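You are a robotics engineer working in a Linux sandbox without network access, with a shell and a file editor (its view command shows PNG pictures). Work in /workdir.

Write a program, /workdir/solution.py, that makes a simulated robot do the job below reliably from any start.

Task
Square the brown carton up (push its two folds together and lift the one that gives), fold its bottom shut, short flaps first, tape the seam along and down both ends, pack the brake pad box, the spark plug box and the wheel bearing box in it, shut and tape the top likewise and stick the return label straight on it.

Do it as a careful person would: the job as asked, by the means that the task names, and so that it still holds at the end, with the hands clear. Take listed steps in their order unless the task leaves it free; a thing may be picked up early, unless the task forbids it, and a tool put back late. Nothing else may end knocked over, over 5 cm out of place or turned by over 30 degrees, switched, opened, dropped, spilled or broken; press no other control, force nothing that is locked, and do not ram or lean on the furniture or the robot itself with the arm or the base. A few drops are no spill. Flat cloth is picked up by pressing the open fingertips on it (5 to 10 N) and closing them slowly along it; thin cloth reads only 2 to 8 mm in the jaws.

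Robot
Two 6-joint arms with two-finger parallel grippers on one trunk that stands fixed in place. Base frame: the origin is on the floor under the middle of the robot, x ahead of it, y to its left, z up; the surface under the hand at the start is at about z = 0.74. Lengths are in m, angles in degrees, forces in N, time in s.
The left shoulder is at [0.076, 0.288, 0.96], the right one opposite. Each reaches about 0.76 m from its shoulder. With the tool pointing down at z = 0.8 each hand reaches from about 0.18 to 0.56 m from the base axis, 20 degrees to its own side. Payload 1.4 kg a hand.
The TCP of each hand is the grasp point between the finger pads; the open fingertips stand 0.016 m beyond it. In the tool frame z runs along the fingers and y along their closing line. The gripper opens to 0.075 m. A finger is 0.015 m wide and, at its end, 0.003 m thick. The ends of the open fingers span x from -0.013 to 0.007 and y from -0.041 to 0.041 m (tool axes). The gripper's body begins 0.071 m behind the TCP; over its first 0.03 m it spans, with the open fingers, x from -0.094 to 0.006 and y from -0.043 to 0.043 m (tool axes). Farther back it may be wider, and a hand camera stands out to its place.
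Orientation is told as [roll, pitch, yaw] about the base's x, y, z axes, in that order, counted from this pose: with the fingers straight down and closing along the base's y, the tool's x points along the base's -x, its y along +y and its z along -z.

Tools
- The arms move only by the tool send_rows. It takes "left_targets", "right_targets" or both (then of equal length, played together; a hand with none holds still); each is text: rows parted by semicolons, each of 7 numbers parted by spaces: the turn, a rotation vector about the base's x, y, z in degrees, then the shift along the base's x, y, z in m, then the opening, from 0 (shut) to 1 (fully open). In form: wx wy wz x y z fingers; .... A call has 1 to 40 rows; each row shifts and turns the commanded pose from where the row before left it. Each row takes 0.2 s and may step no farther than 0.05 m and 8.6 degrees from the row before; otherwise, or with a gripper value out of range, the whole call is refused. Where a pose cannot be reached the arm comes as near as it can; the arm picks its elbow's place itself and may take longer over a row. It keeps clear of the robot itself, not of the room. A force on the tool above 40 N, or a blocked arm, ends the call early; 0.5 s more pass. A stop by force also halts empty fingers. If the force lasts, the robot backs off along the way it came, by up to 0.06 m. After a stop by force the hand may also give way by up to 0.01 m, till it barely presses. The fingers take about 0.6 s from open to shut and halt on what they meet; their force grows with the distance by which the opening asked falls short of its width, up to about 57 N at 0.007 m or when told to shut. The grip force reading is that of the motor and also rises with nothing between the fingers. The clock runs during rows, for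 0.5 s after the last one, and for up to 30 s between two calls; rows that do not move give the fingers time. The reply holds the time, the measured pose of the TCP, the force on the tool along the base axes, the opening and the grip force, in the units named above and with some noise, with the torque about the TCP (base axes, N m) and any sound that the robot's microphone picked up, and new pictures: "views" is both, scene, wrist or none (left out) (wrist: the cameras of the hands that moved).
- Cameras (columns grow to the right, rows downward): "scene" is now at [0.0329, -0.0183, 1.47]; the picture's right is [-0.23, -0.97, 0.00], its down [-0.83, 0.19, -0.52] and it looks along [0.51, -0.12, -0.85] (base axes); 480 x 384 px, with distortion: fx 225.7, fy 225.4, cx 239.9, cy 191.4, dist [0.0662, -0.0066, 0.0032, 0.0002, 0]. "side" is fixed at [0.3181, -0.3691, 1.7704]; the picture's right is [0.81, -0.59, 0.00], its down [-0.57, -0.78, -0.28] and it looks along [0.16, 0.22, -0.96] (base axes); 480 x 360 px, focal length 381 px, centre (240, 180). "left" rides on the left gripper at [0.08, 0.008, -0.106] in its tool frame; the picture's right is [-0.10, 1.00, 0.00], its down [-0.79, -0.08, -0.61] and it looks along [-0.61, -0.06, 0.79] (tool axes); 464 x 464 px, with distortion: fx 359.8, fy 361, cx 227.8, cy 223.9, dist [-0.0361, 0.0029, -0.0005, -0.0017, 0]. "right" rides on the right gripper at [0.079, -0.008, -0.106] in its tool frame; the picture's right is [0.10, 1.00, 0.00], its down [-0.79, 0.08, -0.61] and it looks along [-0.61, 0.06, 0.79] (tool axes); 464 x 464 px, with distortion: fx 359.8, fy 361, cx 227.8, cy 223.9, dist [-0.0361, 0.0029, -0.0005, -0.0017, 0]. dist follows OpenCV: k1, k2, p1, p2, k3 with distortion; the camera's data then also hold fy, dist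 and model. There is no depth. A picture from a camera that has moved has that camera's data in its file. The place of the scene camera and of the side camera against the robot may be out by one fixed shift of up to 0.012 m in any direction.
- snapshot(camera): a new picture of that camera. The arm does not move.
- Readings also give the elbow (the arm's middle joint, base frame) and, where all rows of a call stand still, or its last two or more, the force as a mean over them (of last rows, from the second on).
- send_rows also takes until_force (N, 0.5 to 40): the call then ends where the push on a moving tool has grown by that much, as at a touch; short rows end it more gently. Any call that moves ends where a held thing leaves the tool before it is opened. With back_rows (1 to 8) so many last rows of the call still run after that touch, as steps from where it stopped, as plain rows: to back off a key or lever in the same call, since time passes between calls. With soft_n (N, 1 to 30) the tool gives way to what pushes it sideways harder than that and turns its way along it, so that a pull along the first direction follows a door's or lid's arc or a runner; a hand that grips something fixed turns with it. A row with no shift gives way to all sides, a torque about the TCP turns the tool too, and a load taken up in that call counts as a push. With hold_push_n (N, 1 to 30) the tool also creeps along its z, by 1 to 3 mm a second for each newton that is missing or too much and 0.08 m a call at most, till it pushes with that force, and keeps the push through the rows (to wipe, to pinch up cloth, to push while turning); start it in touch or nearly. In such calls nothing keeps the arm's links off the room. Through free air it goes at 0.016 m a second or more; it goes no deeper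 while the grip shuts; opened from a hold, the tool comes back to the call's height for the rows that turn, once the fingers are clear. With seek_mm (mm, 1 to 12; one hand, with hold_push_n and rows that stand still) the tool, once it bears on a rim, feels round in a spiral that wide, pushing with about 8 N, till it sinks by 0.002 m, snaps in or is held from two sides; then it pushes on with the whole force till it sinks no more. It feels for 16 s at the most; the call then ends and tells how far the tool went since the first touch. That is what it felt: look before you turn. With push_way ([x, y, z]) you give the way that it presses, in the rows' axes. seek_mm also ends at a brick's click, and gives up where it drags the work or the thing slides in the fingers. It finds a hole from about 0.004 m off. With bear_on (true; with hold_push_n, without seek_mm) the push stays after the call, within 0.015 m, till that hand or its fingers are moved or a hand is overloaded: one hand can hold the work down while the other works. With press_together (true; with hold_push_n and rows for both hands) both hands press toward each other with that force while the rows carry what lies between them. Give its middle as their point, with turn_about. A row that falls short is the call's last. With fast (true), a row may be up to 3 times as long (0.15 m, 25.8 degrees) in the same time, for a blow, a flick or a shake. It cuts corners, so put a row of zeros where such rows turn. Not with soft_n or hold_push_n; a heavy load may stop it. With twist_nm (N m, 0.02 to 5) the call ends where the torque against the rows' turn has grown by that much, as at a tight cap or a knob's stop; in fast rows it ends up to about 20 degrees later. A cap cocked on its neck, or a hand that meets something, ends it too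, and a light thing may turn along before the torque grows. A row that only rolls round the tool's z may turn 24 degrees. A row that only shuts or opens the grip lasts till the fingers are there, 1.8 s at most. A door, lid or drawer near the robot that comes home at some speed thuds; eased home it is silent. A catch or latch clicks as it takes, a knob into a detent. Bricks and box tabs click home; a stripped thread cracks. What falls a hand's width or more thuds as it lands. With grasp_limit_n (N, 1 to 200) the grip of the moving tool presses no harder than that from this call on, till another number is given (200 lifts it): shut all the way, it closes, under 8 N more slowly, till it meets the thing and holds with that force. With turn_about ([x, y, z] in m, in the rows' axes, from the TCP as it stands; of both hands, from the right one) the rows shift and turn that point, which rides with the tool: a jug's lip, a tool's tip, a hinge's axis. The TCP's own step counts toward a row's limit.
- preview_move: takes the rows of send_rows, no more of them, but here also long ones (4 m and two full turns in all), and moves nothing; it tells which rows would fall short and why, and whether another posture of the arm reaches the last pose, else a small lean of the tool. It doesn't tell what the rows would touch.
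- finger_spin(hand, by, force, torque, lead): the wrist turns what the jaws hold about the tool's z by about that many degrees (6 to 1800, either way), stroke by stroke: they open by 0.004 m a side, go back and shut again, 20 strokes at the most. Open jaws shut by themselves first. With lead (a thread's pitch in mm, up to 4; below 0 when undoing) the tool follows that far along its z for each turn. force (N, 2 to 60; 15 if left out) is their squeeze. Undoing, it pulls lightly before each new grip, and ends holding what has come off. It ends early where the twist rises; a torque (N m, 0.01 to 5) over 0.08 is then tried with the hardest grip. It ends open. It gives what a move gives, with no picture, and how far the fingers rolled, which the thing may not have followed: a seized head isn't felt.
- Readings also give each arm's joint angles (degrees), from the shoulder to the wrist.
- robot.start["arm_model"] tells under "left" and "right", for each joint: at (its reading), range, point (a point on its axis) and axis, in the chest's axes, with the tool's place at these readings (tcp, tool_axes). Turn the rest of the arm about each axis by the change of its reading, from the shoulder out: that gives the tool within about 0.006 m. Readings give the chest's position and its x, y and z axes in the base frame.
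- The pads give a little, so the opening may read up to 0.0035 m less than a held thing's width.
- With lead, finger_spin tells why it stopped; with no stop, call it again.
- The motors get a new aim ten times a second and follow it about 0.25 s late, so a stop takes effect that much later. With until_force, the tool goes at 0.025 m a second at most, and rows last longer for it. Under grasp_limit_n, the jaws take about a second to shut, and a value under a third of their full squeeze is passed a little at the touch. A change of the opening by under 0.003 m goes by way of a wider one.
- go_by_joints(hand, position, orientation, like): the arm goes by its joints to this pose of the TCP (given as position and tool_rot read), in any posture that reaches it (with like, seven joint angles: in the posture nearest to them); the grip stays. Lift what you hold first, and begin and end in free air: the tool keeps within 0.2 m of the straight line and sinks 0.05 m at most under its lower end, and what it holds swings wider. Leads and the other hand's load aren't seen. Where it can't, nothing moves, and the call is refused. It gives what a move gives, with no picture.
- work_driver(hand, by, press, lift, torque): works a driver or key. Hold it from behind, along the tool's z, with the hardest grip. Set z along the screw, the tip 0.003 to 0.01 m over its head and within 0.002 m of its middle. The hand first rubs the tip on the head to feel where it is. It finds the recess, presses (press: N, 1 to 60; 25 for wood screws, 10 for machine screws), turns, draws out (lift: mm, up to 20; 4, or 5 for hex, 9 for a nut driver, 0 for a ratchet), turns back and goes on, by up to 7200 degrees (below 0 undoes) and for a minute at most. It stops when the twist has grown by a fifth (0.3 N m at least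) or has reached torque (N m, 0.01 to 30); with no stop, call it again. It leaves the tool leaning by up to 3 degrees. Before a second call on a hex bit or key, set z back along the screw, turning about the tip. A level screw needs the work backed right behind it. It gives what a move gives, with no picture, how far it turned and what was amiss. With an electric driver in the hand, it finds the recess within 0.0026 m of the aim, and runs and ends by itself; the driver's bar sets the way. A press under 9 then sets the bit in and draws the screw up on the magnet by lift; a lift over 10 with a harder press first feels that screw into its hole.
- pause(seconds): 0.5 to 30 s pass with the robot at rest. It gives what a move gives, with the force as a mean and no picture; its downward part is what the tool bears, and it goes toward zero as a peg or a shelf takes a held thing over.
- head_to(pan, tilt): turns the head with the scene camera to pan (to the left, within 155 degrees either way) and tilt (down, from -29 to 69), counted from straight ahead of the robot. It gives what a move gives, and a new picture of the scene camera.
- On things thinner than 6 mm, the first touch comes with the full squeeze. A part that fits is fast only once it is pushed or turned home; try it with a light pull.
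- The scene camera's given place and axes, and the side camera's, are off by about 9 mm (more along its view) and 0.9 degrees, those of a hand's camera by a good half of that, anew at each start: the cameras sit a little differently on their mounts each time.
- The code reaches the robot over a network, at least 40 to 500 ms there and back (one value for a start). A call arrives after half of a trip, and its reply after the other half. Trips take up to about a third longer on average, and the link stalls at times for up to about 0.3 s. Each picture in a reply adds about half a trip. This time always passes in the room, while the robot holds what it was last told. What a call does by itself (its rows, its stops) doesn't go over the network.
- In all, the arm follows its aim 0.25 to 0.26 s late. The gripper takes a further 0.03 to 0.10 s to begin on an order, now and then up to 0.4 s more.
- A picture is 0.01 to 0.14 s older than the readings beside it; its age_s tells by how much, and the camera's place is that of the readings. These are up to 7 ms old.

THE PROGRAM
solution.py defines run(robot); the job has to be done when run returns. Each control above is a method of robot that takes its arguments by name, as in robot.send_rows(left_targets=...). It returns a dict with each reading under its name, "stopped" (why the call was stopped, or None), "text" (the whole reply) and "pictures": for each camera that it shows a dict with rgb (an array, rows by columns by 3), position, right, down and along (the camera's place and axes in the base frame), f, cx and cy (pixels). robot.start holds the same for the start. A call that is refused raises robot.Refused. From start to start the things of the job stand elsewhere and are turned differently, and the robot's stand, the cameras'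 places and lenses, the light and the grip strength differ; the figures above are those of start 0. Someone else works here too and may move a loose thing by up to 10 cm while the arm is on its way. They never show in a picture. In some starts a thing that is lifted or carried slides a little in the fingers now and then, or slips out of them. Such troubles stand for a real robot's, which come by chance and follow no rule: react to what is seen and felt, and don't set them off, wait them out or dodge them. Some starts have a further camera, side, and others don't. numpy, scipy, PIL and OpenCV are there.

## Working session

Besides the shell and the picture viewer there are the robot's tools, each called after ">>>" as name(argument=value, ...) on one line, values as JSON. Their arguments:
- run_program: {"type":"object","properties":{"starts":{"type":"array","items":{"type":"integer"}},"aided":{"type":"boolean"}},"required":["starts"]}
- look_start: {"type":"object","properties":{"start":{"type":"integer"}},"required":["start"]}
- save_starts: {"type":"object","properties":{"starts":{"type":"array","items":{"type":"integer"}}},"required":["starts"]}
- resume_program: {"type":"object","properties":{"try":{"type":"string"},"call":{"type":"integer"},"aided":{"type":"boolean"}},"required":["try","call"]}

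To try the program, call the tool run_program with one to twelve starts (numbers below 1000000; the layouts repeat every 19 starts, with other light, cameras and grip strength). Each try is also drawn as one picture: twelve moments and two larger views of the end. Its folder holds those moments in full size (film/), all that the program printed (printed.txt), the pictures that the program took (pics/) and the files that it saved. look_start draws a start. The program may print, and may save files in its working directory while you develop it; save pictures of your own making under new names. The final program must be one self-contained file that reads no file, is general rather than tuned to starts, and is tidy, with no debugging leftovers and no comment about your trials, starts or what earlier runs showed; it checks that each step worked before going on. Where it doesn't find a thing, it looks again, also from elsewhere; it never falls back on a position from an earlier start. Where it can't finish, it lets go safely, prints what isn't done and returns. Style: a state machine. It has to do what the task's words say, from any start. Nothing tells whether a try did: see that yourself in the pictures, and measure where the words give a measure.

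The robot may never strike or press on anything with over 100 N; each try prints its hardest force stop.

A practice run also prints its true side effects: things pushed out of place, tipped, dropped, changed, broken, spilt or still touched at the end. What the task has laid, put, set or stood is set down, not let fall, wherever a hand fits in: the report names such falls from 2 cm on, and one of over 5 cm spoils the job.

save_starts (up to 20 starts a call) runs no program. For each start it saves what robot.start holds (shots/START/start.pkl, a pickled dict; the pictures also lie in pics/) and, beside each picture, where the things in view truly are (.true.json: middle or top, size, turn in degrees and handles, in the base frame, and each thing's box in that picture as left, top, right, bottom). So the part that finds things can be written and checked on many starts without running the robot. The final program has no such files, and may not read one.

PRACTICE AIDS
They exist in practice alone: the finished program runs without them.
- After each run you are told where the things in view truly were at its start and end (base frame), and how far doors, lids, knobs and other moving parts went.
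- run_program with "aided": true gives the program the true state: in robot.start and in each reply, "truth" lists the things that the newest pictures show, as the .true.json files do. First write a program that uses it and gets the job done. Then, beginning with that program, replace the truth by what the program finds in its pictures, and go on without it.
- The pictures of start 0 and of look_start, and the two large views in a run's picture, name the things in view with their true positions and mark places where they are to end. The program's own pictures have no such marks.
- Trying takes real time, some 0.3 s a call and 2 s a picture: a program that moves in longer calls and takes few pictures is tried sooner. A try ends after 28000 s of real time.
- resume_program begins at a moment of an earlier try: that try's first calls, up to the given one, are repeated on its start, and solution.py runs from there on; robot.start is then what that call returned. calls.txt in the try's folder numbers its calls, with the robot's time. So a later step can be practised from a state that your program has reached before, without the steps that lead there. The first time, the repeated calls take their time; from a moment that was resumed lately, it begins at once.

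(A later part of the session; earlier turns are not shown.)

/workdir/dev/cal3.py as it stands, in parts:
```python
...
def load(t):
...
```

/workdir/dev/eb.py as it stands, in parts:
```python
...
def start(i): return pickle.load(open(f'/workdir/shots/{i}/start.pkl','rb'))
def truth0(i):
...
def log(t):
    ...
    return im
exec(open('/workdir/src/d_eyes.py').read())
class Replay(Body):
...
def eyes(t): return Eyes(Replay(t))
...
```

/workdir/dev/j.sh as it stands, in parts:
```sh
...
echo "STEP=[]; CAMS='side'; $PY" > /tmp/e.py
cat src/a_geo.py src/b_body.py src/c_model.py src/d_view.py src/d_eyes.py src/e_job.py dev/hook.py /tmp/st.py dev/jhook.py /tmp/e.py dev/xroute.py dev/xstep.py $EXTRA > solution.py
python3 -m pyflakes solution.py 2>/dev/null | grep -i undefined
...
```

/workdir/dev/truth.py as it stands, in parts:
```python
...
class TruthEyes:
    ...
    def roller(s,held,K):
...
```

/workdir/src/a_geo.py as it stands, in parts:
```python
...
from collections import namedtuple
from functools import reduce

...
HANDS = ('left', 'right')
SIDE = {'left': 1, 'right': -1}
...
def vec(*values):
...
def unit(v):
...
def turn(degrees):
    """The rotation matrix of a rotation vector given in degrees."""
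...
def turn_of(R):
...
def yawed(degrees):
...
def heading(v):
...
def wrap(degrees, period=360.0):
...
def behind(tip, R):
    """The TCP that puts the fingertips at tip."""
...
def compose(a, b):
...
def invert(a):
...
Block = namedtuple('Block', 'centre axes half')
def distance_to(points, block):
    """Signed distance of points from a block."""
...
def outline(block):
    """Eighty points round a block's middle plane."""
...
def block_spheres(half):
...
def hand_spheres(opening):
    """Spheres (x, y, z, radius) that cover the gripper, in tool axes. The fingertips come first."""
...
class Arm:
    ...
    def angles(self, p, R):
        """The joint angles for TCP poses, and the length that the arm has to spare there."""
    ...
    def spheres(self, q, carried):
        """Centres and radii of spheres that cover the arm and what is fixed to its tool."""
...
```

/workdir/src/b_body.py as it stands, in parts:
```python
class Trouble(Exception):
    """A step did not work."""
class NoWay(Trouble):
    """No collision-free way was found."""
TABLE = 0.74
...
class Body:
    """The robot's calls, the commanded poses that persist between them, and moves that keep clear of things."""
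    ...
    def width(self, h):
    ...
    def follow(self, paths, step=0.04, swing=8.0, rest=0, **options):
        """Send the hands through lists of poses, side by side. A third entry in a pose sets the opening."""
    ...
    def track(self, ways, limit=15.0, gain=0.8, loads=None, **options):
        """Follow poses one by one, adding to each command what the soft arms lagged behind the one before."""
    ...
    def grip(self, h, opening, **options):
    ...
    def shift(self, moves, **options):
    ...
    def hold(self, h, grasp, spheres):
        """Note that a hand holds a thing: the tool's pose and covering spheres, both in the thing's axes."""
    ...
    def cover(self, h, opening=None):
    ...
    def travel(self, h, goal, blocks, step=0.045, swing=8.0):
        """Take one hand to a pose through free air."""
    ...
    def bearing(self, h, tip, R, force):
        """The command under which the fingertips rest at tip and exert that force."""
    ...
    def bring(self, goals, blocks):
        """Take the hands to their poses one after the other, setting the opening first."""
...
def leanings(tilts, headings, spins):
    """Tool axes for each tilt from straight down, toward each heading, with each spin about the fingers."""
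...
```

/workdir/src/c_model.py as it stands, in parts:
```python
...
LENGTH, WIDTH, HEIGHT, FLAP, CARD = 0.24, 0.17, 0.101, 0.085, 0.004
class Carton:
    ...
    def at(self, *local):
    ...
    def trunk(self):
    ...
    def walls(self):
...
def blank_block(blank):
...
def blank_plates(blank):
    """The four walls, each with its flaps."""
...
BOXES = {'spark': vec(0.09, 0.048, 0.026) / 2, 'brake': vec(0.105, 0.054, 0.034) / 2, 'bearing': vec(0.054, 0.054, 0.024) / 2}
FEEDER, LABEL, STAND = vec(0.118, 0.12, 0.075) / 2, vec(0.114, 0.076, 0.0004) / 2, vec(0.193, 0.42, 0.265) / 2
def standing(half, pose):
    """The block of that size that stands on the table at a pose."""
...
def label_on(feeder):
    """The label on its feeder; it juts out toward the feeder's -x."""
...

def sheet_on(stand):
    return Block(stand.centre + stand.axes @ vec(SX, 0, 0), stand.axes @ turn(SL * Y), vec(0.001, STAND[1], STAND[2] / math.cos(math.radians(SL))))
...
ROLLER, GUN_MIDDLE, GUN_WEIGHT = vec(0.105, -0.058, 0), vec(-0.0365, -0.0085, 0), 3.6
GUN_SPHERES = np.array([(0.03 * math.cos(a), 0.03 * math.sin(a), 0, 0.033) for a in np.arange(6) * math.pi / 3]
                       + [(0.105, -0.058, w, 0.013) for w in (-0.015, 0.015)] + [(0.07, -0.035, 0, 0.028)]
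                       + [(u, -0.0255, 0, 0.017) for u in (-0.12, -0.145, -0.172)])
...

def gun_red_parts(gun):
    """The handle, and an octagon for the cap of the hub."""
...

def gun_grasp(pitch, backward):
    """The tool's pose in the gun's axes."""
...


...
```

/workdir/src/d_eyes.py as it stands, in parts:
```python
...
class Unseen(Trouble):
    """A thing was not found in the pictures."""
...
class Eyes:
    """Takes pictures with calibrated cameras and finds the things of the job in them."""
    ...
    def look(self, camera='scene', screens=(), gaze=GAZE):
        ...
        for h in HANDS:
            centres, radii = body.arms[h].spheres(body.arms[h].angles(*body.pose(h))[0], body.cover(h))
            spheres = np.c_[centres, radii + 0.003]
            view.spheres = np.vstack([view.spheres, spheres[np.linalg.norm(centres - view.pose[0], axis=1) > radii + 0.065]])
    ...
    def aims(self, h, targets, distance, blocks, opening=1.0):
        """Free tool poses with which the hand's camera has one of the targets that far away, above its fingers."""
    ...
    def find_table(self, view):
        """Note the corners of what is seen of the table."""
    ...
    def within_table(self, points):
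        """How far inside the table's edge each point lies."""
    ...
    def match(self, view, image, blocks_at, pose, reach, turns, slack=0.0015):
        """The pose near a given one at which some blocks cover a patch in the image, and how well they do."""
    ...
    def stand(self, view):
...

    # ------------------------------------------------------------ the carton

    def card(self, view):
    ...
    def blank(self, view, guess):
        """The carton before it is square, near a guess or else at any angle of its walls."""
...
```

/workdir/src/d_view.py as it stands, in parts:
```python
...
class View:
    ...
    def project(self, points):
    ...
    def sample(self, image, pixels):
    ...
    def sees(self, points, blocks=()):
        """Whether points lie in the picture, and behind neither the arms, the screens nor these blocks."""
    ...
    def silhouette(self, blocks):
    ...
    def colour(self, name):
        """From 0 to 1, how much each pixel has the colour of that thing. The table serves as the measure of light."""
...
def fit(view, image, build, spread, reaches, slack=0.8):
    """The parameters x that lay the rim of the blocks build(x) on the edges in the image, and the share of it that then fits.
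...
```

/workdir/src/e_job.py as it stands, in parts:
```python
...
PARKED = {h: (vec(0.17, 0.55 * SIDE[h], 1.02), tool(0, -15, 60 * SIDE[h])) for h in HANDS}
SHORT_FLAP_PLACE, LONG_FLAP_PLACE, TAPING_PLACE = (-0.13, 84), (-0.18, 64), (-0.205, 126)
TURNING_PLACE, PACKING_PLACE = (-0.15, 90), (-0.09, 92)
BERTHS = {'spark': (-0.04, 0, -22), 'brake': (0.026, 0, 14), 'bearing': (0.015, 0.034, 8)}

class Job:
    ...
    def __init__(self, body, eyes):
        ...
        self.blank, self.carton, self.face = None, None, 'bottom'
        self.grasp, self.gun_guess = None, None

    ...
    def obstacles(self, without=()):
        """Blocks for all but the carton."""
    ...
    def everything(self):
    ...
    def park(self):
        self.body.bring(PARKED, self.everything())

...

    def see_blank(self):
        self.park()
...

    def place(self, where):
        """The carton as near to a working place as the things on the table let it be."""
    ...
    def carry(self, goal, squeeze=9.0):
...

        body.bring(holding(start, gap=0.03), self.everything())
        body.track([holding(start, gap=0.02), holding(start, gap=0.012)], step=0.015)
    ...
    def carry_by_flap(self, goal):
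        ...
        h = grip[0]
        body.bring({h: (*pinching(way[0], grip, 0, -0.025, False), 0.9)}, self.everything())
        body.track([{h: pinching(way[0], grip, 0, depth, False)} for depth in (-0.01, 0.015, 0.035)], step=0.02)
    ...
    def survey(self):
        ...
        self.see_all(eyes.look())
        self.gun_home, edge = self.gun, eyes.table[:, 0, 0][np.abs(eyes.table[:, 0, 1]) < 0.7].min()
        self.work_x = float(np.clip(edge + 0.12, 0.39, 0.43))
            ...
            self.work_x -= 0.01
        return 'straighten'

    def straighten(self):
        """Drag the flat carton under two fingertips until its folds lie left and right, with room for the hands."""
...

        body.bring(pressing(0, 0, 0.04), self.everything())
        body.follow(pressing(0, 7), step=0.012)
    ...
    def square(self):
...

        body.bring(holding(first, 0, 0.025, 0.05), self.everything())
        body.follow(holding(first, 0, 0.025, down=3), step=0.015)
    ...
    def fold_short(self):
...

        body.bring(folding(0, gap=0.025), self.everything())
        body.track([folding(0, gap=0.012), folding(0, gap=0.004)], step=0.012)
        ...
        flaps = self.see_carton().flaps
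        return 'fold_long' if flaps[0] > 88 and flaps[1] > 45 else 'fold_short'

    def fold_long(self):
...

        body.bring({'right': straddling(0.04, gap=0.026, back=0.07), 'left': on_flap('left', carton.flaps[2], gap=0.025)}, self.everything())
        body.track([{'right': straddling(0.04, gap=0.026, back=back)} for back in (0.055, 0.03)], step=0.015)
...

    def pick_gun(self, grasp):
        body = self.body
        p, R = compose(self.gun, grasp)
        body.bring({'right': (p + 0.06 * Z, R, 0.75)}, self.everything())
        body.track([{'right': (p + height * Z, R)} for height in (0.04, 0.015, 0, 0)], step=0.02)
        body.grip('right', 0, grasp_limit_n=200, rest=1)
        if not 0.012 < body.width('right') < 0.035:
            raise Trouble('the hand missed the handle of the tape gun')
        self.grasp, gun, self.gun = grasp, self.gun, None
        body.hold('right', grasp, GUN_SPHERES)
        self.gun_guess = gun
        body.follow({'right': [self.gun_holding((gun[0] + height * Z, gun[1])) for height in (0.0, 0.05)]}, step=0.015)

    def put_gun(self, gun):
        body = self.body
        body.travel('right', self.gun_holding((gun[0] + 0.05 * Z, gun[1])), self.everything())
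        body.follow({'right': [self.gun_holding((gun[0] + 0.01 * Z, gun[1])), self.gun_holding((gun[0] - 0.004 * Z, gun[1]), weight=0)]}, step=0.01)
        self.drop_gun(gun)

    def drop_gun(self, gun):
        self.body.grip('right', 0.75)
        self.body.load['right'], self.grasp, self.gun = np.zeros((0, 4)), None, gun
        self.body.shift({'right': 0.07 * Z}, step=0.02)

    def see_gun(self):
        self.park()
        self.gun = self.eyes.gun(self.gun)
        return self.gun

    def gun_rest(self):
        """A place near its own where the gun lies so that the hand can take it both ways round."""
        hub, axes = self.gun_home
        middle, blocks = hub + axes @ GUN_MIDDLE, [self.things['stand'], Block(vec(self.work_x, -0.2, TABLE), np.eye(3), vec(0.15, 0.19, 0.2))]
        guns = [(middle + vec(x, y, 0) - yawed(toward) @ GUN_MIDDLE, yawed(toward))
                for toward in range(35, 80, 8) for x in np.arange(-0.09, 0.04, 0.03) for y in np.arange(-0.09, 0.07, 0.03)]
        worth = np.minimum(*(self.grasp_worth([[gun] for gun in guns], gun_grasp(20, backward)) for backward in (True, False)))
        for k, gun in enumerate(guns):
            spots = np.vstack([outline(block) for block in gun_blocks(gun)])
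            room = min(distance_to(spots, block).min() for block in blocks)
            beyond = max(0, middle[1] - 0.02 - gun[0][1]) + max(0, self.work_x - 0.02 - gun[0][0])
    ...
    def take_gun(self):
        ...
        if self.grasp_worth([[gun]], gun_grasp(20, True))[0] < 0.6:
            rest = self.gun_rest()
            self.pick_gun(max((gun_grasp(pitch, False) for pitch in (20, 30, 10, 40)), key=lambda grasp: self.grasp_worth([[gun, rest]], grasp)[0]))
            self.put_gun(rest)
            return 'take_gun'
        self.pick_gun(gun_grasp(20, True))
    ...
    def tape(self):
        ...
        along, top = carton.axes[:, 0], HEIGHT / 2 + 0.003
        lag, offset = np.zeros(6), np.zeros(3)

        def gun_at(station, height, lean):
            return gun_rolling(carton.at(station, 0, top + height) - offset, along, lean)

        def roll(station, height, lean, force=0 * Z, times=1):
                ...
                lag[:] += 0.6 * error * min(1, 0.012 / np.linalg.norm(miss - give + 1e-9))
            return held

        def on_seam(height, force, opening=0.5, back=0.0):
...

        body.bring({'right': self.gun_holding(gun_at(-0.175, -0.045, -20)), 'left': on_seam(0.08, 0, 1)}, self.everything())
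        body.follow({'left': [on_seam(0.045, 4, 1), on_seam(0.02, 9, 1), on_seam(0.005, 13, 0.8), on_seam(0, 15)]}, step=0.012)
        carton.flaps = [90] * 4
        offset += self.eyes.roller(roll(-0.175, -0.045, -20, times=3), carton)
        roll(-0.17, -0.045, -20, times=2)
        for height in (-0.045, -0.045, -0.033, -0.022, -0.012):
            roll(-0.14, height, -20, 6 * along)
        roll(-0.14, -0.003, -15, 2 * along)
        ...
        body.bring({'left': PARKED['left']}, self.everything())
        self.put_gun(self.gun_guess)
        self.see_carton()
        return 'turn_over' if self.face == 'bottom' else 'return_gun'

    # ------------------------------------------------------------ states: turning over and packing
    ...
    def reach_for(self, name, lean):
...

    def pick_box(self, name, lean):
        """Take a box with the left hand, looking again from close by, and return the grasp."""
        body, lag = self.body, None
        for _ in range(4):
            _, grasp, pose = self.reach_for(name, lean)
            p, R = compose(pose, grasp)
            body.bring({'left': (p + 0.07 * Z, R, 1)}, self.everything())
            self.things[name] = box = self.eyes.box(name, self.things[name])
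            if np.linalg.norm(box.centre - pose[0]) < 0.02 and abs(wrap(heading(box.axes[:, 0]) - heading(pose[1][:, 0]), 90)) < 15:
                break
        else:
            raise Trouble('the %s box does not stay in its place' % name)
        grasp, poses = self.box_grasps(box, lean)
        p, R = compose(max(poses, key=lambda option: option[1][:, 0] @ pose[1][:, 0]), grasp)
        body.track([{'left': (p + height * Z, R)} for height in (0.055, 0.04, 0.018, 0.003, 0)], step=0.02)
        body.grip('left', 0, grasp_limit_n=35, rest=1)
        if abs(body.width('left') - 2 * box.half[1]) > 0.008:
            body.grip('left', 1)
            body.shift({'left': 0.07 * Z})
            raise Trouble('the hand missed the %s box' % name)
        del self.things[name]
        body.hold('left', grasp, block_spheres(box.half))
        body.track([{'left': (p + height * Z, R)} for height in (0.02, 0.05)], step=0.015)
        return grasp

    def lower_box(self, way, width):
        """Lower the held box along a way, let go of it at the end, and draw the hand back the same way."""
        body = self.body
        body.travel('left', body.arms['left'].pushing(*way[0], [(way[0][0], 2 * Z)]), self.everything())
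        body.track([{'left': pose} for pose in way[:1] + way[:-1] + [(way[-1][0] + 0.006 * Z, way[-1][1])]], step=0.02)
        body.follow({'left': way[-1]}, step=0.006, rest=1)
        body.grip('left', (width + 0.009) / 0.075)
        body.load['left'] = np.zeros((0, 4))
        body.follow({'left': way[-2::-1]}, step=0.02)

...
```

View /workdir/v/a.png

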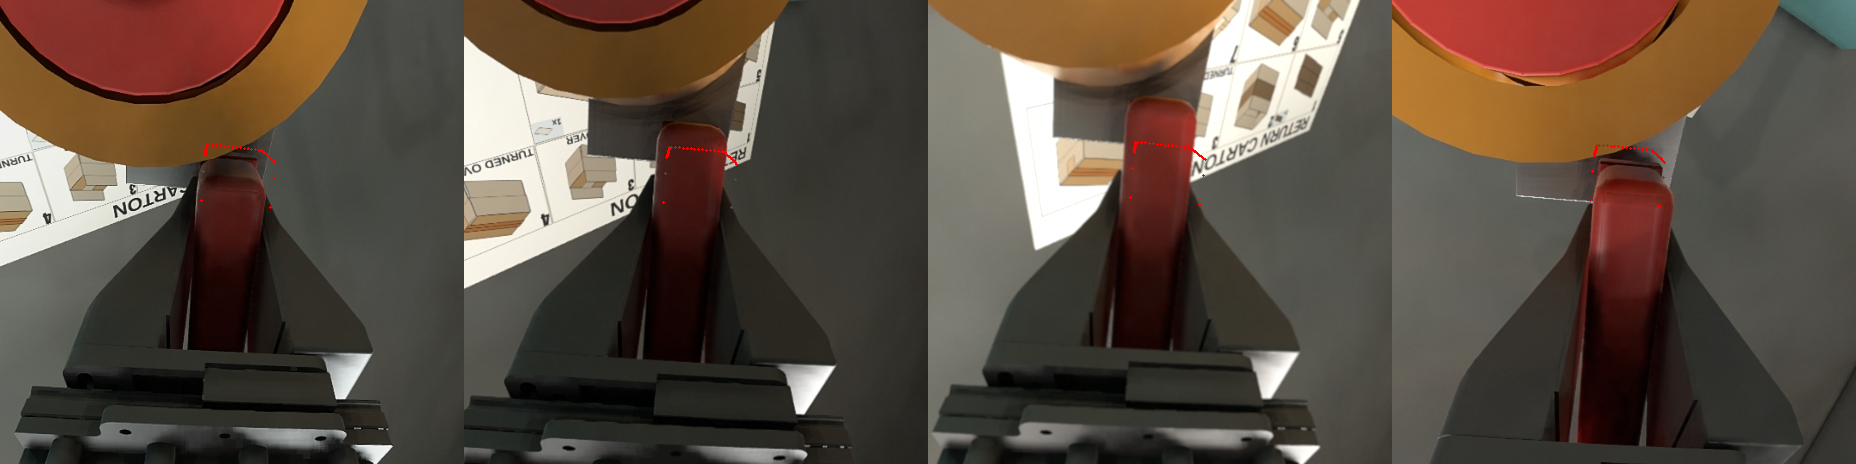

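```bash
cd /workdir && ls runs/074_start14 | grep -v png; ls /tmp/x*.py; for f in /tmp/x1.py /tmp/x2.py; do grep -l "pinch_axes" $f && cat $f; done; cat runs/074_start14/printed.txt | head -30
```

```text
calls.txt
film
log.pkl
marks.pkl
pics
printed.txt
solution.py
/tmp/x.py
/tmp/x1.py
## 573 probe
[0.8387 0.5446 0.    ] 26.26542462945558 26.155395234446992
[[ 0.1948 -0.9744 -0.1125]
 [-0.8438 -0.225   0.4872]
 [-0.5     0.     -0.866 ]]
578 hover tip [ 0.4627 -0.1834  0.9239] F [ 0. -0.  0.] 0.0003 [0.473, -0.204, 0.899] -145.0 48 [0.86, 0.938]
      rel [-0.0135 -0.0419  0.1065] 2.0
580 down tip [ 0.4616 -0.1861  0.9119] F [1. 0. 1.] 0.0003 [0.474, -0.21, 0.893] -145.0 40 [0.858, 0.927]
      rel [-0.0191 -0.0395  0.1005] 2.0
582 down tip [ 0.4598 -0.185   0.9015] F [ 0. -0.  1.] 0.0003 [0.472, -0.208, 0.881] -145.0 40 [0.847, 0.916]
      rel [-0.0163 -0.0389  0.0885] 2.0
584 down tip [ 0.4532 -0.1762  0.8817] F [-1.  0.  1.] 0.0003 [0.468, -0.204, 0.87] -146.0 28 [0.844, 0.896]
      rel [-0.0108 -0.0377  0.0775] 1.0
586 down tip [ 0.4501 -0.1703  0.8688] F [-0. -0.  2.] 0.0003 [0.466, -0.201, 0.865] -146.0 21 [0.844, 0.885]
      rel [-0.0072 -0.0377  0.0725] 1.0
588 down tip [ 0.4483 -0.1664  0.8539] F [ 0. -0.  1.] 0.0003 [0.464, -0.198, 0.857] -146.0 8 [0.844, 0.869]
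      rel [-0.0036 -0.0376  0.0645] 1.0
590 down tip [ 0.4482 -0.1658  0.8501] F [ 1. -1.  1.] 0.0003 [0.464, -0.198, 0.855] -146.0 3 [0.844, 0.866]
      rel [-0.0036 -0.0376  0.0625] 1.0
593 press tip [ 0.4478 -0.1654  0.8467] F [ 1. -2.  0.] 0.0003 [0.463, -0.197, 0.853] -145.0 0 [0.844, 0.862]
      rel [-0.0022 -0.0373  0.0605] 2.0
595 press tip [ 0.4478 -0.1654  0.8466] F [ 1. -2.  1.] 0.0003 [0.463, -0.197, 0.853] -145.0 0 [0.844, 0.862]
      rel [-0.0022 -0.0373  0.0605] 2.0
597 open tip [ 0.4471 -0.1655  0.8458] F [ 0. -1.  0.] 0.0114 [0.463, -0.196, 0.85] -145.0 0 [0.844, 0.856]
      rel [-0.0013 -0.0379  0.0575] 2.0
599 back tip [ 0.4441 -0.1592  0.8435] F [ 1. -2.  1.] 0.011 [0.462, -0.196, 0.848] -145.0 0 [0.844, 0.851]
      rel [-0.0008 -0.037   0.0555] 2.0
601 back tip [ 0.4315 -0.1423  0.8432] F [ 1. -4. -0.] 0.0113 [0.462, -0.195, 0.847] -145.0 0 [0.844, 0.85]
      rel [ 0.     -0.0376  0.0545] 2.0
603 back tip [ 0.4208 -0.1252  0.8434] F [ 1. -3. -1.] 0.0114 [0.462, -0.195, 0.847] -145.0 0 [0.844, 0.849]
```

```bash
cd /workdir && sed -n '/^def probe/,$p' runs/074_start14/solution.py | tail -45; echo ----; sed -n '/^def probe/,$p' runs/073_start14/solution.py | tail -25; tail -8 runs/074_start14/printed.txt | cut -c1-200
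```

```text
def probe(s):
    b=s.body; s.gun=s.eyes.gun_of(dict(centre=[0.517,-0.553,0.769],yaw=31)); s.grasp=None; b.load['right']=np.zeros((0,4)); K=s.carton; K.flaps=[90]*4
    top=HEIGHT/2+0.002; lat=-0.04; off=A(0.004,-0.002,-0.006)
    R=pinch_axes(K.axes@yawed(180),0,30,1); R=R if R[:,0]@K.axes[:,1]<0 else pinch_axes(K.axes@yawed(180),0,30,-1)
    at=lambda st,z:{'left':(behind(K.at(st,lat,top+z)+off,R),R)}
    print(R[:,0],b.arms['left'].room(*at(0.012,0.1)['left']),b.arms['left'].room(*at(0.04,0.0)['left']))
    b.load['left']=np.array([[0,0,0.05,0.04],[0,0,0.1,0.04]])
    Rr=s.best_axes('right',leanings((30,40,20),123+A(0,-20,-40,20),(0,90,-90)),[K.at(-0.04,lat,top+0.005),K.at(0.05,lat,top+0.005)],s.obstacles(),0.5)
    print(Rr)
    press=lambda st,z,f=0:{'right':(*b.bearing('right',K.at(st,lat,top+z),Rr,-f*Z),0.5)}
    b.bring({**at(0.012,0.12),**press(-0.11,0.08)},s.everything()); b.load['left']=np.zeros((0,4))
    def L(tag):
        lab(b,tag,'right'); t=b.truth().get('return label')
        if t: print('      rel',K.axes.T@(A(*t['centre'])-K.centre),wrap(t['yaw']+90-123,180))
    lag=b.track([at(0.012,0.1),at(0.012,0.085)]); L('hover')
    for st,z in((0.012,0.07),(0.015,0.06),(0.024,0.045),(0.031,0.03),(0.036,0.015),(0.038,0.006)):
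        lag=b.track([at(st,z)],loads=lag,step=0.01); L('down')
    b.follow(press(-0.04,0.03),step=0.02); b.follow(press(-0.04,0,8),step=0.01,rest=2); L('press')
    b.follow(press(-0.02,0,8),step=0.01,rest=1); L('press')
    b.grip('left',0.15,rest=1); L('open')
    for st,z in((0.05,0.008),(0.065,0.01),(0.08,0.015),(0.11,0.03),(0.15,0.06)):
        lag=b.track([at(st,z)],loads=lag,step=0.01); L('back')
    b.bring({'left':PARKED['left']},s.everything())
    for st in(0,0.025,0.05): b.follow(press(st,0,8),step=0.01); L('wipe')
    b.follow(press(0.05,0.05)); b.follow(press(-0.03,0.1)); L('end'); s.see_carton()
    return 'end'
Job.probe=probe
----
def probe(s):
    b=s.body; s.gun=s.eyes.gun_of(dict(centre=[0.517,-0.553,0.769],yaw=31)); s.grasp=None; b.load['right']=np.zeros((0,4)); s.carton.flaps=[90]*4
    c=A(0.585,0.19,0.815); G=np.eye(3); e=c-0.043*X+A(0.010,-0.001,-0.011)
    R=max((pinch_axes(G,0,30,f) for f in(1,-1)),key=lambda R:b.arms['left'].room(behind(e,R),R)); print(R[:,0])
    at=lambda d,z=0:{'left':(behind(e+d*X+z*Z,R),R)}
    b.bring({'left':(*at(-0.06)['left'],0.35)},s.everything())
    b.track([at(-0.05),at(-0.04)]); lab(b,'before','left')
    lag=b.track([at(-0.03),at(-0.015),at(0),at(0)],step=0.015); lab(b,'in','left side')
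    b.grip('left',0,rest=2); lab(b,'shut','left side')
    for d,z in((-0.005,0.005),(-0.012,0.015),(-0.025,0.03),(-0.04,0.05),(-0.06,0.08),(-0.09,0.1),(-0.13,0.12)):
        b.track([at(d,z)],loads=lag,step=0.01); lab(b,'pull','left side')
    b.call('pause',seconds=2); lab(b,'end','left side scene')
    return 'end'
Job.probe=probe
612 wipe tip [0.1728 0.5524 0.996 ] F [ 1.  0. -2.] 0.0114 [0.451, -0.173, 0.846] -145.0 0 [0.844, 0.848]
      rel [ 0.0245 -0.0403  0.0535] 2.0
614 wipe tip [0.1728 0.5526 0.9962] F [ 0.  0. -1.] 0.0114 [0.44, -0.153, 0.846] -144.0 0 [0.844, 0.848]
      rel [ 0.0472 -0.042   0.0535] 3.0
617 end tip [0.1728 0.5528 0.9964] F [-0. -0. -2.] 0.0114 [0.44, -0.153, 0.846] -144.0 0 [0.844, 0.848]
      rel [ 0.0472 -0.042   0.0535] 3.0
   carton [ 0.408 -0.174  0.792] h 124.00000000000001 tilt 90 [90. 90. 90. 90.] shear None other [] []
## 619 end
```

```bash
cd /workdir && python3 - <<'E'
s=open('src/c_model.py').read()
a=s.index("def gun_red_parts"); b=s.index("def gun_grasp(")
s=s[:a]+'''def disc(centre, axes, radius, half_height, sides):
    """Blocks that make up a regular prism."""
    half = vec(radius, radius * math.tan(math.pi / sides), half_height)
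    return [Block(centre, axes @ yawed(angle), half) for angle in np.arange(0, 180, 360 / sides)]


def gun_handle(gun):
    return Block(gun[0] + gun[1] @ vec(HU, -0.0255, 0), gun[1], vec(HL, HW, HH))


def gun_red_parts(gun):
    """The handle and the upper cap of the hub, as the gun lies on either side."""
    return [gun_handle(gun)] + disc(gun[0] + CZ * Z, gun[1], CR, 0.001, 8)
CZ,CR,HU,HL,HW,HH,RR,RH=0.029,0.035,-0.127,0.062,0.0105,0.017,0.0575,0.024


'''+s[b:]
s=s.replace('''def sheet_on(''','''def label_pinch(axes, dip, flip):
    """Tool axes that reach along the x of these axes, dipping by that angle, with the jaws above and below the label."""
    z = vec(math.cos(math.radians(dip)), 0, -math.sin(math.radians(dip)))
    return axes @ np.column_stack([flip * Y, np.cross(z, flip * Y), z])


def sheet_on(''')
open('src/c_model.py','w').write(s)

s=open('src/d_eyes.py').read()
s=s.replace('''            centres, radii = body.arms[h].spheres(body.arms[h].angles(*body.pose(h))[0], body.cover(h))
''','''            cover = np.vstack([hand_spheres(body.width(h) / 0.075), body.load[h][:0 if h == camera else None]])
            centres, radii = body.arms[h].spheres(body.arms[h].angles(*body.pose(h))[0], cover)
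''')
s=s.replace('''    # ------------------------------------------------------------ the carton
''','''    def has_left(self, view, blocks):
        """Whether the table shows where these blocks should be."""
        inside = cv2.erode(view.silhouette(blocks), np.ones((5, 5))) > 0
        return inside.any() and (view.colour('table')[inside] > 0.7).mean() > 0.04

    # ------------------------------------------------------------ close looks

    def close_by(self, view, image, blocks_at, pose, name, least=0.6):
        pose, share = self.match(view, image, blocks_at, pose, 0.035, range(-12, 13, 6), 0.001)
        print('   close', name, round(share, 2))  # DEV
        if share < least:
            raise Unseen('the %s is not where it was' % name)
        return pose

    def box_close_by(self, view, name, box):
        return standing(box.half, self.close_by(view, 1 - view.colour('table'), lambda pose: [standing(box.half, pose)], box[:2], name + ' box'))

    def gun_close_by(self, view, gun):
        return self.close_by(view, view.colour('red'), gun_red_parts, gun, 'tape gun')

    def label_close_by(self, view, feeder):
        """The label on its feeder, with its height as this camera sees it."""
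        image = cv2.morphologyEx(view.colour('white'), cv2.MORPH_CLOSE, np.ones((7, 7)))
        label = Block(*self.close_by(view, image, lambda pose: [Block(*pose, LABEL)], label_on(feeder)[:2], 'label'), LABEL)
        moved = lambda x: Block(label.centre + x[:3], yawed(x[3]) @ label.axes, LABEL)
        return moved(fit(view, image, lambda x: [moved(x)], (0.006, 0.006, 0.005, 2), (6, 3))[0])

    def gun_in_hand(self, view, grasp):
        """The grasp as the hand's camera shows it: the gun may slide along its handle and pivot between the pads."""
        hand = self.body.pose('right')

        def slid(x):
            return grasp[0] + vec(x[0], 0, x[1]), turn(x[2] * Y) @ grasp[1]

        def blocks(x):
            gun = compose(hand, invert(slid(x)))
            return [gun_handle(gun)] + disc(*gun, RR, RH, 16)

        x, share = fit(view, view.colour('gun'), blocks, (0.01, 0.003, 5), (80, 40, 16, 6), 2)
        print('   in hand', x, round(share, 2))  # DEV
        if share < 0.5:
            raise Unseen('the tape gun has moved in the hand')
        return slid(x)

    # ------------------------------------------------------------ the carton

    def taped(self, view, carton, points):
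        """The share of these points on the carton that show tape, of those that are in sight."""
        seen = view.sees(points, [carton.trunk()])
        if seen.mean() < 0.5:
            raise Unseen('the tape is out of sight')
        return (view.sample(view.colour('tape'), view.project(points[seen])) > 0.5).mean()

    def label_on_carton(self, view, carton, lane):
        image = cv2.morphologyEx(view.colour('white'), cv2.MORPH_CLOSE, np.ones((3, 3)))
        pose, share = self.match(view, image, lambda pose: [Block(*pose, LABEL)], (carton.at(0, lane, HEIGHT / 2 + CARD), carton.axes), 0.07, range(-40, 41, 5))
        if share < 0.6:
            raise Unseen('the label is not seen on the carton')
        return Block(*pose, LABEL)
''')
open('src/d_eyes.py','w').write(s)

s=open('src/e_job.py').read()
a=s.index("    def see_blank(self):"); b=s.index("    def place(self")
s=s[:a]+'''    def own_blocks(self):
        return self.carton.blocks() if self.carton else [blank_block(self.blank)]

    def overview(self):
        """A picture of the table without the arms, after which the loose things are known in their present places."""
        self.park()
        view = self.eyes.look()
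        for name, block in self.things.items():
            if name != 'stand' and self.eyes.has_left(view, [block._replace(half=0.9 * block.half)]):
                self.things[name] = self.eyes.feeder(view) if name == 'feeder' else self.eyes.box(view, name)
        if self.gun and self.eyes.has_left(view, disc(*self.gun, 0.05, 0.02, 8) + [gun_handle(self.gun)]):
            self.gun = self.eyes.gun(view)
        view.screens += self.obstacles()
        return view

    def see_blank(self):
        self.blank = self.eyes.blank(self.overview(), self.blank)
        return self.blank

    def see_carton(self):
        carton, share = self.eyes.carton(self.overview(), self.carton)
        if share < 0.7:
            raise Unseen('the carton is not seen as it should be')
        self.carton = carton
        return carton

    def approach(self, poses):
        """Bring the hands up to the carton, and make sure that it has stayed in its place meanwhile."""
        self.body.bring(poses, self.everything())
        if self.eyes.has_left(self.eyes.look(), [self.carton.trunk()] if self.carton else blank_plates(self.blank)):
            raise Trouble('the carton has been moved')

    def look_at(self, h, target, way, distance):
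        """A view of a point by a hand's camera, as nearly along a way as the arm allows."""
        p, R, sight = self.eyes.aims(h, target[None], distance, self.everything())
        for k in np.argsort(-sight @ unit(way))[:4]:
            with suppress(NoWay):
                self.body.bring({h: (p[k], R[k], 1.0)}, self.everything())
                return self.eyes.look(h)
        raise NoWay('the %s camera cannot be brought there' % h)

'''+s[b:]
for old in ["body.bring(holding(start, gap=0.03), self.everything())","body.bring({h: (*pinching(way[0], grip, 0, -0.025, False), 0.9)}, self.everything())",
  "body.bring(pressing(0, 0, 0.04), self.everything())","body.bring(holding(first, 0, 0.025, 0.05), self.everything())","body.bring(folding(0, gap=0.025), self.everything())",
  "body.bring({'right': straddling(0.04, gap=0.026, back=0.07), 'left': on_flap('left', carton.flaps[2], gap=0.025)}, self.everything())",
  "body.bring({'right': self.gun_holding(gun_at(-0.175, -0.045, -20)), 'left': on_seam(0.08, 0, 1)}, self.everything())"]:
    assert old in s, old
    s=s.replace(old,old.replace("body.bring(","self.approach(").replace(", self.everything())",")"))
s=s.replace("return 'straighten'\n\n    def straighten","return 'clear'\n\n"+'''    def clear(self):
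        """Set the boxes that lie in the way of the work farther to the left."""
        area = Block(vec(self.work_x, -0.3, TABLE), np.eye(3), vec(0.19, 0.35, 0.1))
        names = [name for name in BOXES if distance_to(outline(self.things[name]), area).min() < 0]
        if not names:
            return 'straighten'
        lean = max((20, 12, 28, 35), key=lambda lean: min(self.reach_for(names[0], lean)[0], 0.7))
        self.set_aside(names[0], *self.pick_box(names[0], lean))
        self.overview()
        return 'clear'

    def straighten''',1)
s=s.replace("flaps[0] > 88 and flaps[1] > 45","flaps[0] > 75 and flaps[1] > 42")
a=s.index("    def pick_gun("); b=s.index("    def gun_rest(")
s=s[:a]+'''    def pick_gun(self, grasp):
        body = self.body
        p, R = compose(self.gun, grasp)
        body.bring({'right': (p + 0.07 * Z, R, 0.75)}, self.everything())
        self.gun = self.eyes.gun_close_by(self.eyes.look('right'), self.gun)
        self.gun_home = self.gun_home or self.gun
        p, R = compose(self.gun, grasp)
        body.track([{'right': (p + height * Z, R)} for height in (0.055, 0.04, 0.015, 0, 0)], step=0.02)
        body.grip('right', 0, grasp_limit_n=200, rest=1)
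        if not 0.012 < body.width('right') < 0.035:
            raise Trouble('the hand missed the handle of the tape gun')
        self.grasp, self.gun_place, self.gun = grasp, self.gun, None
        body.hold('right', grasp, GUN_SPHERES)
        body.follow({'right': [self.gun_holding((self.gun_place[0] + height * Z, self.gun_place[1])) for height in (0.0, 0.04)]}, step=0.015)

    def check_grasp(self):
        self.grasp = self.eyes.gun_in_hand(self.eyes.look('right'), self.grasp)
        self.body.hold('right', self.grasp, GUN_SPHERES)

    def put_gun(self, gun):
        body = self.body
        body.travel('right', self.gun_holding((gun[0] + 0.04 * Z, gun[1])), self.everything())
        with suppress(Unseen):
            self.check_grasp()
        body.follow({'right': [self.gun_holding((gun[0] + 0.01 * Z, gun[1])), self.gun_holding((gun[0] - 0.004 * Z, gun[1]), weight=0)]}, step=0.01)
        body.grip('right', 0.75)
        body.load['right'], self.grasp, self.gun = np.zeros((0, 4)), None, gun
        body.shift({'right': 0.07 * Z}, step=0.02)

    def see_gun(self):
        self.gun = self.eyes.gun(self.overview())
        return self.gun

    def move_gun(self, goal):
        grasps = [gun_grasp(pitch, backward) for backward in (False, True) for pitch in (20, 30, 10, 40)]
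        self.pick_gun(max(grasps, key=lambda grasp: min(self.grasp_worth([[self.gun, goal]], grasp)[0], 0.8)))
        self.put_gun(goal)

'''+s[b:]
s=s.replace("        hub, axes = self.gun_home\n","        hub, axes = self.gun_home or self.gun\n")
s=s.replace('''            rest = self.gun_rest()
            self.pick_gun(max((gun_grasp(pitch, False) for pitch in (20, 30, 10, 40)), key=lambda grasp: self.grasp_worth([[gun, rest]], grasp)[0]))
            self.put_gun(rest)
''','''            self.move_gun(self.gun_rest())
''')
s=s.replace("self.gun_home, edge = self.gun, eyes.table","edge = eyes.table")
s=s.replace("self.grasp, self.gun_guess = None, None","self.grasp, self.gun_place, self.held = None, None, None")
s=s.replace("lag, offset = np.zeros(6), np.zeros(3)","lag = np.zeros(6)").replace("carton.at(station, 0, top + height) - offset","carton.at(station, 0, top + height)")
s=s.replace("            return held\n","")
s=s.replace('''        offset += self.eyes.roller(roll(-0.175, -0.045, -20, times=3), carton)
        roll(-0.17, -0.045, -20, times=2)
        for height in (-0.045, -0.045, -0.033, -0.022, -0.012):
''','''        self.check_grasp()
        roll(-0.17, -0.042, -20, times=4)
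        for height in (-0.042, -0.042, -0.032, -0.022, -0.012):
''')
s=s.replace('''        self.put_gun(self.gun_guess)
        self.see_carton()
        return 'turn_over' if self.face == 'bottom' else 'return_gun'
''','''        self.put_gun(self.gun_place)
        return 'check_tape'

    def check_tape(self):
        """The tape has to lie on both long flaps and on both end walls."""
        carton, top = self.see_carton(), HEIGHT / 2 + CARD
        shares = [self.eyes.taped(self.eyes.look(), carton, np.array([carton.at(x, y, top) for x in np.linspace(-0.1, 0.1, 15) for y in (-0.007, 0.007)]))]
        for h in HANDS:
            wall = np.array([carton.at(SIDE[h] * (LENGTH / 2 + CARD), y, top - z) for z in (0.012, 0.018, 0.024, 0.03) for y in (-0.008, 0, 0.008)])
            shares.append(self.eyes.taped(self.look_at(h, wall.mean(0), -SIDE[h] * carton.axes[:, 0] - 0.5 * Z, 0.22), carton, wall))
        print('   tape', np.round(shares, 2))  # DEV
        if min(shares) < 0.7:
            return 'take_gun'
        return 'turn_over' if self.face == 'bottom' else 'return_gun'

    def return_gun(self):
        gun, home = self.see_gun(), self.gun_home
        if np.linalg.norm(gun[0] + gun[1] @ GUN_MIDDLE - home[0] - home[1] @ GUN_MIDDLE) < 0.025 and np.linalg.norm(turn_of(gun[1] @ home[1].T)) < 15:
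            return 'take_label'
        self.move_gun(home)
        return 'return_gun'
''')
a=s.index("    def pick_box("); b=s.index("    def lower_box(")
s=s[:a]+'''    def pick_box(self, name, lean):
        """Take a box with the left hand, looking again from close by. Returns the grasp and where the box was."""
        body = self.body
        _, grasp, pose = self.reach_for(name, lean)
        p, R = compose(pose, grasp)
        body.bring({'left': (p + 0.07 * Z, R, 1)}, self.everything())
        box = self.eyes.box_close_by(self.eyes.look('left'), name, Block(*pose, BOXES[name]))
        p, R = compose(box, grasp)
        body.track([{'left': (p + height * Z, R)} for height in (0.055, 0.04, 0.018, 0.003, 0)], step=0.02)
        body.grip('left', 0, grasp_limit_n=35, rest=1)
        if abs(body.width('left') - 2 * box.half[1]) > 0.008:
            raise Trouble('the hand missed the %s box' % name)
        del self.things[name]
        self.held = name, grasp
        body.hold('left', grasp, block_spheres(box.half))
        body.track([{'left': (p + height * Z, R)} for height in (0.02, 0.045)], step=0.015)
        return grasp, box

    def set_aside(self, name, grasp, box):
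        """Set the held box down on a free spot to the left of the work."""
        spots = np.array([vec(x, y, box.centre[2]) for x in np.arange(0.24, 0.56, 0.025) for y in np.arange(0.12, 0.42, 0.025)])
        spots = spots[self.eyes.within_table(spots) > 0.06]
        places = [Block(spot, yawed(degrees) @ box.axes, box.half) for spot in spots for degrees in (0, 30, -30, 60, -60)]
        blocks = self.everything()
        room = np.min([distance_to(np.array([outline(place) for place in places]), block).min(1) for block in blocks], axis=0)
        p, R = (np.array([[compose(place, grasp)[k]] for place in places]) for k in (0, 1))
        worth = np.minimum(self.body.worth('left', p + 0.012 * Z, R, [blocks], 1.0, margin=0.008), room / 0.035)
        k = np.argmax(np.minimum(worth, 0.8) - np.linalg.norm(p[:, 0] - box.centre, axis=1) - 0.1 * np.abs(R[:, 0] - box.axes @ grasp[1]).sum((1, 2)))
        self.lower_box([(p[k, 0] + height * Z, R[k, 0]) for height in (0.06, 0.035, 0.015, -0.002)], 2 * box.half[1])
        self.things[name] = places[k]

'''+s[b:]
s=s.replace("        body.load['left'] = np.zeros((0, 4))\n        body.follow({'left': way[-2::-1]}","        body.load['left'], self.held = np.zeros((0, 4)), None\n        body.follow({'left': way[-2::-1]}")
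s+='''
    # ------------------------------------------------------------ states: the label

    def laying(self, station, height, lane, dip, flip):
        """The left hand's pose when it holds the label over the carton, the label pointing to the right end."""
        R = label_pinch(self.carton.axes @ yawed(180), dip, flip)
        return behind(self.carton.at(station, lane, HEIGHT / 2 + CARD + height), R), R

    def take_label(self):
        """Pinch the end of the label that juts out, and peel it off the feeder."""
        if not self.is_at(TAPING_PLACE, 0.05, 20):
            return self.shift_carton(TAPING_PLACE, 'take_label')
        body, feeder = self.body, self.things['feeder']
        label = self.eyes.label_close_by(self.look_at('left', label_on(feeder).centre, 0.4 * feeder.axes[:, 0] - Z, 0.22), feeder)

        def pinching(dip, flip, back=0.0, height=0.0):
            R = label_pinch(label.axes, dip, flip)
            return behind(label.centre + label.axes @ vec(0.017 - LABEL[0] - back, 0, height - 0.002), R), R

        def worth(dip, flip):
            way = [pinching(dip, flip, back) for back in (0, 0.05)] + [self.laying(station, 0.006, LABEL_LANE, 30, flip) for station in (0.04, 0.1)]
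            return min(body.worth('left', *(np.array([[pose[k] for pose in way]]) for k in (0, 1)), [self.obstacles()] * 4, 0.35, margin=0.008)[0], 0.7)

        dip, self.flip = max(((dip, flip) for dip in (30, 35, 40, 45) for flip in (1, -1)), key=lambda option: worth(*option))
        print('   label', dip, self.flip, worth(dip, self.flip), label.centre - label_on(feeder).centre)  # DEV
        body.bring({'left': (*pinching(dip, self.flip, 0.055), 0.35)}, self.everything())
        if self.eyes.has_left(self.eyes.look(), [feeder._replace(half=0.85 * FEEDER)]):
            raise Trouble('the label feeder has been moved')
        lag = body.track([{'left': pinching(dip, self.flip, back)} for back in (0.045, 0.04, 0.03, 0.015, 0, 0)], step=0.015)
        body.grip('left', 0, grasp_limit_n=200, rest=2)
        peeling = ((0.005, 0.005), (0.012, 0.015), (0.025, 0.03), (0.04, 0.05), (0.06, 0.08), (0.07, 0.11))
        body.track([{'left': pinching(dip, self.flip, *way)} for way in peeling], loads=lag, step=0.01)
        if body.width('left') < 0.00015:
            raise Trouble('the hand missed the label')
        body.load['left'] = np.array([(0, 0, 0.05, 0.04), (0, 0, 0.1, 0.04)])
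        return 'stick_label'

    def stick_label(self):
        """Lay the label beside the seam from its free end on, press that end, let go of the other, and dab it all down."""
        body, carton, top = self.body, self.carton, HEIGHT / 2 + CARD
        R = self.best_axes('right', leanings((30, 40, 20), heading(carton.axes[:, 0]) + vec(0, -20, -40, 20), (0, 90, -90)),
                           [carton.at(station, LABEL_LANE, top + 0.005) for station in (-0.045, 0.045)], self.obstacles(), 0.5)

        def laying(station, height):
            return {'left': self.laying(station, height, LABEL_LANE, 30, self.flip)}

        def dabbing(station, height, force=0.0):
            return (*body.bearing('right', carton.at(station, LABEL_LANE, top + height), R, -force * Z), 0.5)

        self.approach({**laying(0.012, 0.12), 'right': dabbing(-0.11, 0.08)})
        body.load['left'] = np.zeros((0, 4))
        lowering = ((0.012, 0.1), (0.012, 0.085), (0.012, 0.07), (0.015, 0.06), (0.024, 0.045), (0.031, 0.03), (0.036, 0.015), (0.038, 0.006))
        lag = body.track([laying(*way) for way in lowering], step=0.01)
        for station in (-0.045, -0.02):
            body.follow({'right': [dabbing(station, 0.025), dabbing(station, 0, 8)]}, step=0.01, rest=1)
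        body.grip('left', 0.15, rest=1)
        body.track([laying(*way) for way in ((0.05, 0.008), (0.065, 0.01), (0.08, 0.015), (0.11, 0.03), (0.14, 0.06))], loads=lag, step=0.01)
        body.bring({'left': PARKED['left']}, self.everything())
        for last, station in ((-0.02, 0.005), (0.005, 0.028), (0.028, 0.047)):
            body.follow({'right': [dabbing(last, 0.02), dabbing(station, 0.02), dabbing(station, 0, 8)]}, step=0.01, rest=1)
        body.follow({'right': dabbing(0.047, 0.05)}, step=0.02)
        return 'check_label'

    def check_label(self):
        carton = self.see_carton()
        label = self.eyes.label_on_carton(self.eyes.look(), carton, LABEL_LANE)
        print('The label lies %.0f degrees off the seam.' % wrap(heading(label.axes[:, 0]) - heading(carton.axes[:, 0]), 180))
        return 'done'
'''
s=s.replace("BERTHS = {","LABEL_LANE = -0.042\nBERTHS = {")
s=s.replace("self.grasp, self.gun_place, self.held = None, None, None","self.grasp, self.gun_place, self.held, self.flip = None, None, None, 1")
s=s.replace("""    def own_blocks(self):
        return self.carton.blocks() if self.carton else [blank_block(self.blank)]

""","")
open('src/e_job.py','w').write(s)
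s=open('src/a_geo.py').read()
s=s.replace("from functools","from contextlib import suppress\nfrom functools")
open('src/a_geo.py','w').write(s)
E
cat > /tmp/y.py <<'E'
exec(open('/workdir/dev/eb.py').read())
OUT={}
for i in range(19):
    st=start(i); T=truth0(i); b=Body(type('R',(),dict(start=st))); b.call=lambda name,**k: st; E=Eyes(b); v=E.look(); E.find_table(v)
    ds=[]
    for n,tn in (('spark','spark plug box'),('brake','brake pad box'),('bearing','wheel bearing box')):
        try: d=E.box(v,n).centre-T[tn]['centre']; np.linalg.norm(d)<0.04 and ds.append(d)
        except Exception: pass
    d=np.median(ds,axis=0) if ds else 0*Z
    try: S=E.stand(v); S=dict(centre=(S.centre-d).round(3).tolist(),yaw=round(heading(S.axes[:,0])))
    except Unseen: S=None
    if 'leaflet' in T: S=dict(centre=T['leaflet']['centre'],yaw=T['leaflet']['yaw']+90)
    G=T.get('red tape gun')
    for t in glob.glob(f'runs/0[67]*_start{i}/log.pkl'):
        for e in pickle.load(open(t,'rb'))[:22]:
            G=G or {x['name']:x for x in e['r'].get('truth') or []}.get('red tape gun')
    if not G:
        try: g=E.gun(v); G=dict(centre=(g[0]+g[1]@GUN_MIDDLE-d).round(3).tolist(),yaw=round(heading(g[1][:,0])))
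        except Unseen: pass
    tb=E.table[:,0]; OUT[i]=dict(stand=S,gun=G and dict(centre=G['centre'],yaw=G['yaw']),table=(tb-d[:2]).tolist())
    print(i,S,OUT[i]['gun'],'far',(tb[:,0].max()-d[0]).round(2),'left',(tb[:,1].max()-d[1]).round(2),'blank',T['brown carton']['centre'][:2],T['brown carton']['yaw'])
json.dump(OUT,open('dev/layouts.json','w'))
E
python3 /tmp/y.py | sed "s/'centre': //g; s/'yaw': //g"
```

```text
0 {[0.902, -0.341, 0.872], -2} {[0.484, -0.681, 0.769], 10.0} far 1.01 left 0.25 blank [0.495, -0.277] -108.0
1 None None far 0.94 left 0.42 blank [0.377, -0.145] -86.0
2 {[0.69, -0.224, 0.873], -2.0} {[0.495, -0.648, 0.769], -8.0} far 0.9 left 0.31 blank [0.428, -0.23] -92.0
3 {[0.849, -0.3, 0.872], 1} {[0.484, -0.631, 0.769], 10.0} far 0.99 left 0.31 blank [0.46, -0.21] -90.0
4 None {[0.395, -0.55, 0.769], -2.0} far 0.9 left 0.41 blank [0.366, -0.155] -63.0
5 None None far 1.0 left 0.35 blank [0.475, -0.131] -92.0
6 None None far 1.0 left 0.41 blank [0.46, -0.11] -90.0
7 {[0.874, -0.254, 0.872], 4} {[0.484, -0.561, 0.769], -15.0} far 0.99 left 0.31 blank [0.422, -0.237] -1.0
8 {[0.832, -0.044, 0.872], -2} None far 0.97 left 0.46 blank [0.458, -0.1] -86.0
9 None None far 1.0 left 0.46 blank [0.381, -0.05] -73.0
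10 {[0.85, -0.203, 0.872], 11} None far 1.0 left 0.36 blank [0.519, -0.22] -111.0
11 {[0.646, -0.281, 0.873], 2.0} {[0.338, -0.494, 0.769], 15.0} far 0.84 left 0.41 blank [0.372, -0.117] -89.0
12 {[0.765, -0.229, 0.872], 9} None far 0.88 left 0.36 blank [0.358, -0.171] -95.0
13 {[0.816, -0.293, 0.872], 11} {[0.507, -0.579, 0.769], 11.0} far 1.03 left 0.36 blank [0.474, -0.173] -99.0
14 None {[0.512, -0.55, 0.816], 30.0} far 0.99 left 0.46 blank [0.46, -0.06] -90.0
15 None None far 0.99 left 0.36 blank [0.536, -0.175] -102.0
16 {[0.687, -0.126, 0.873], -10.0} {[0.494, -0.519, 0.769], 14.0} far 0.9 left 0.42 blank [0.298, -0.129] -89.0
17 {[0.876, -0.187, 0.872], 2} None far 1.05 left 0.4 blank [0.488, -0.094] -66.0
18 None None far 1.04 left 0.41 blank [0.463, -0.12] -85.0
```

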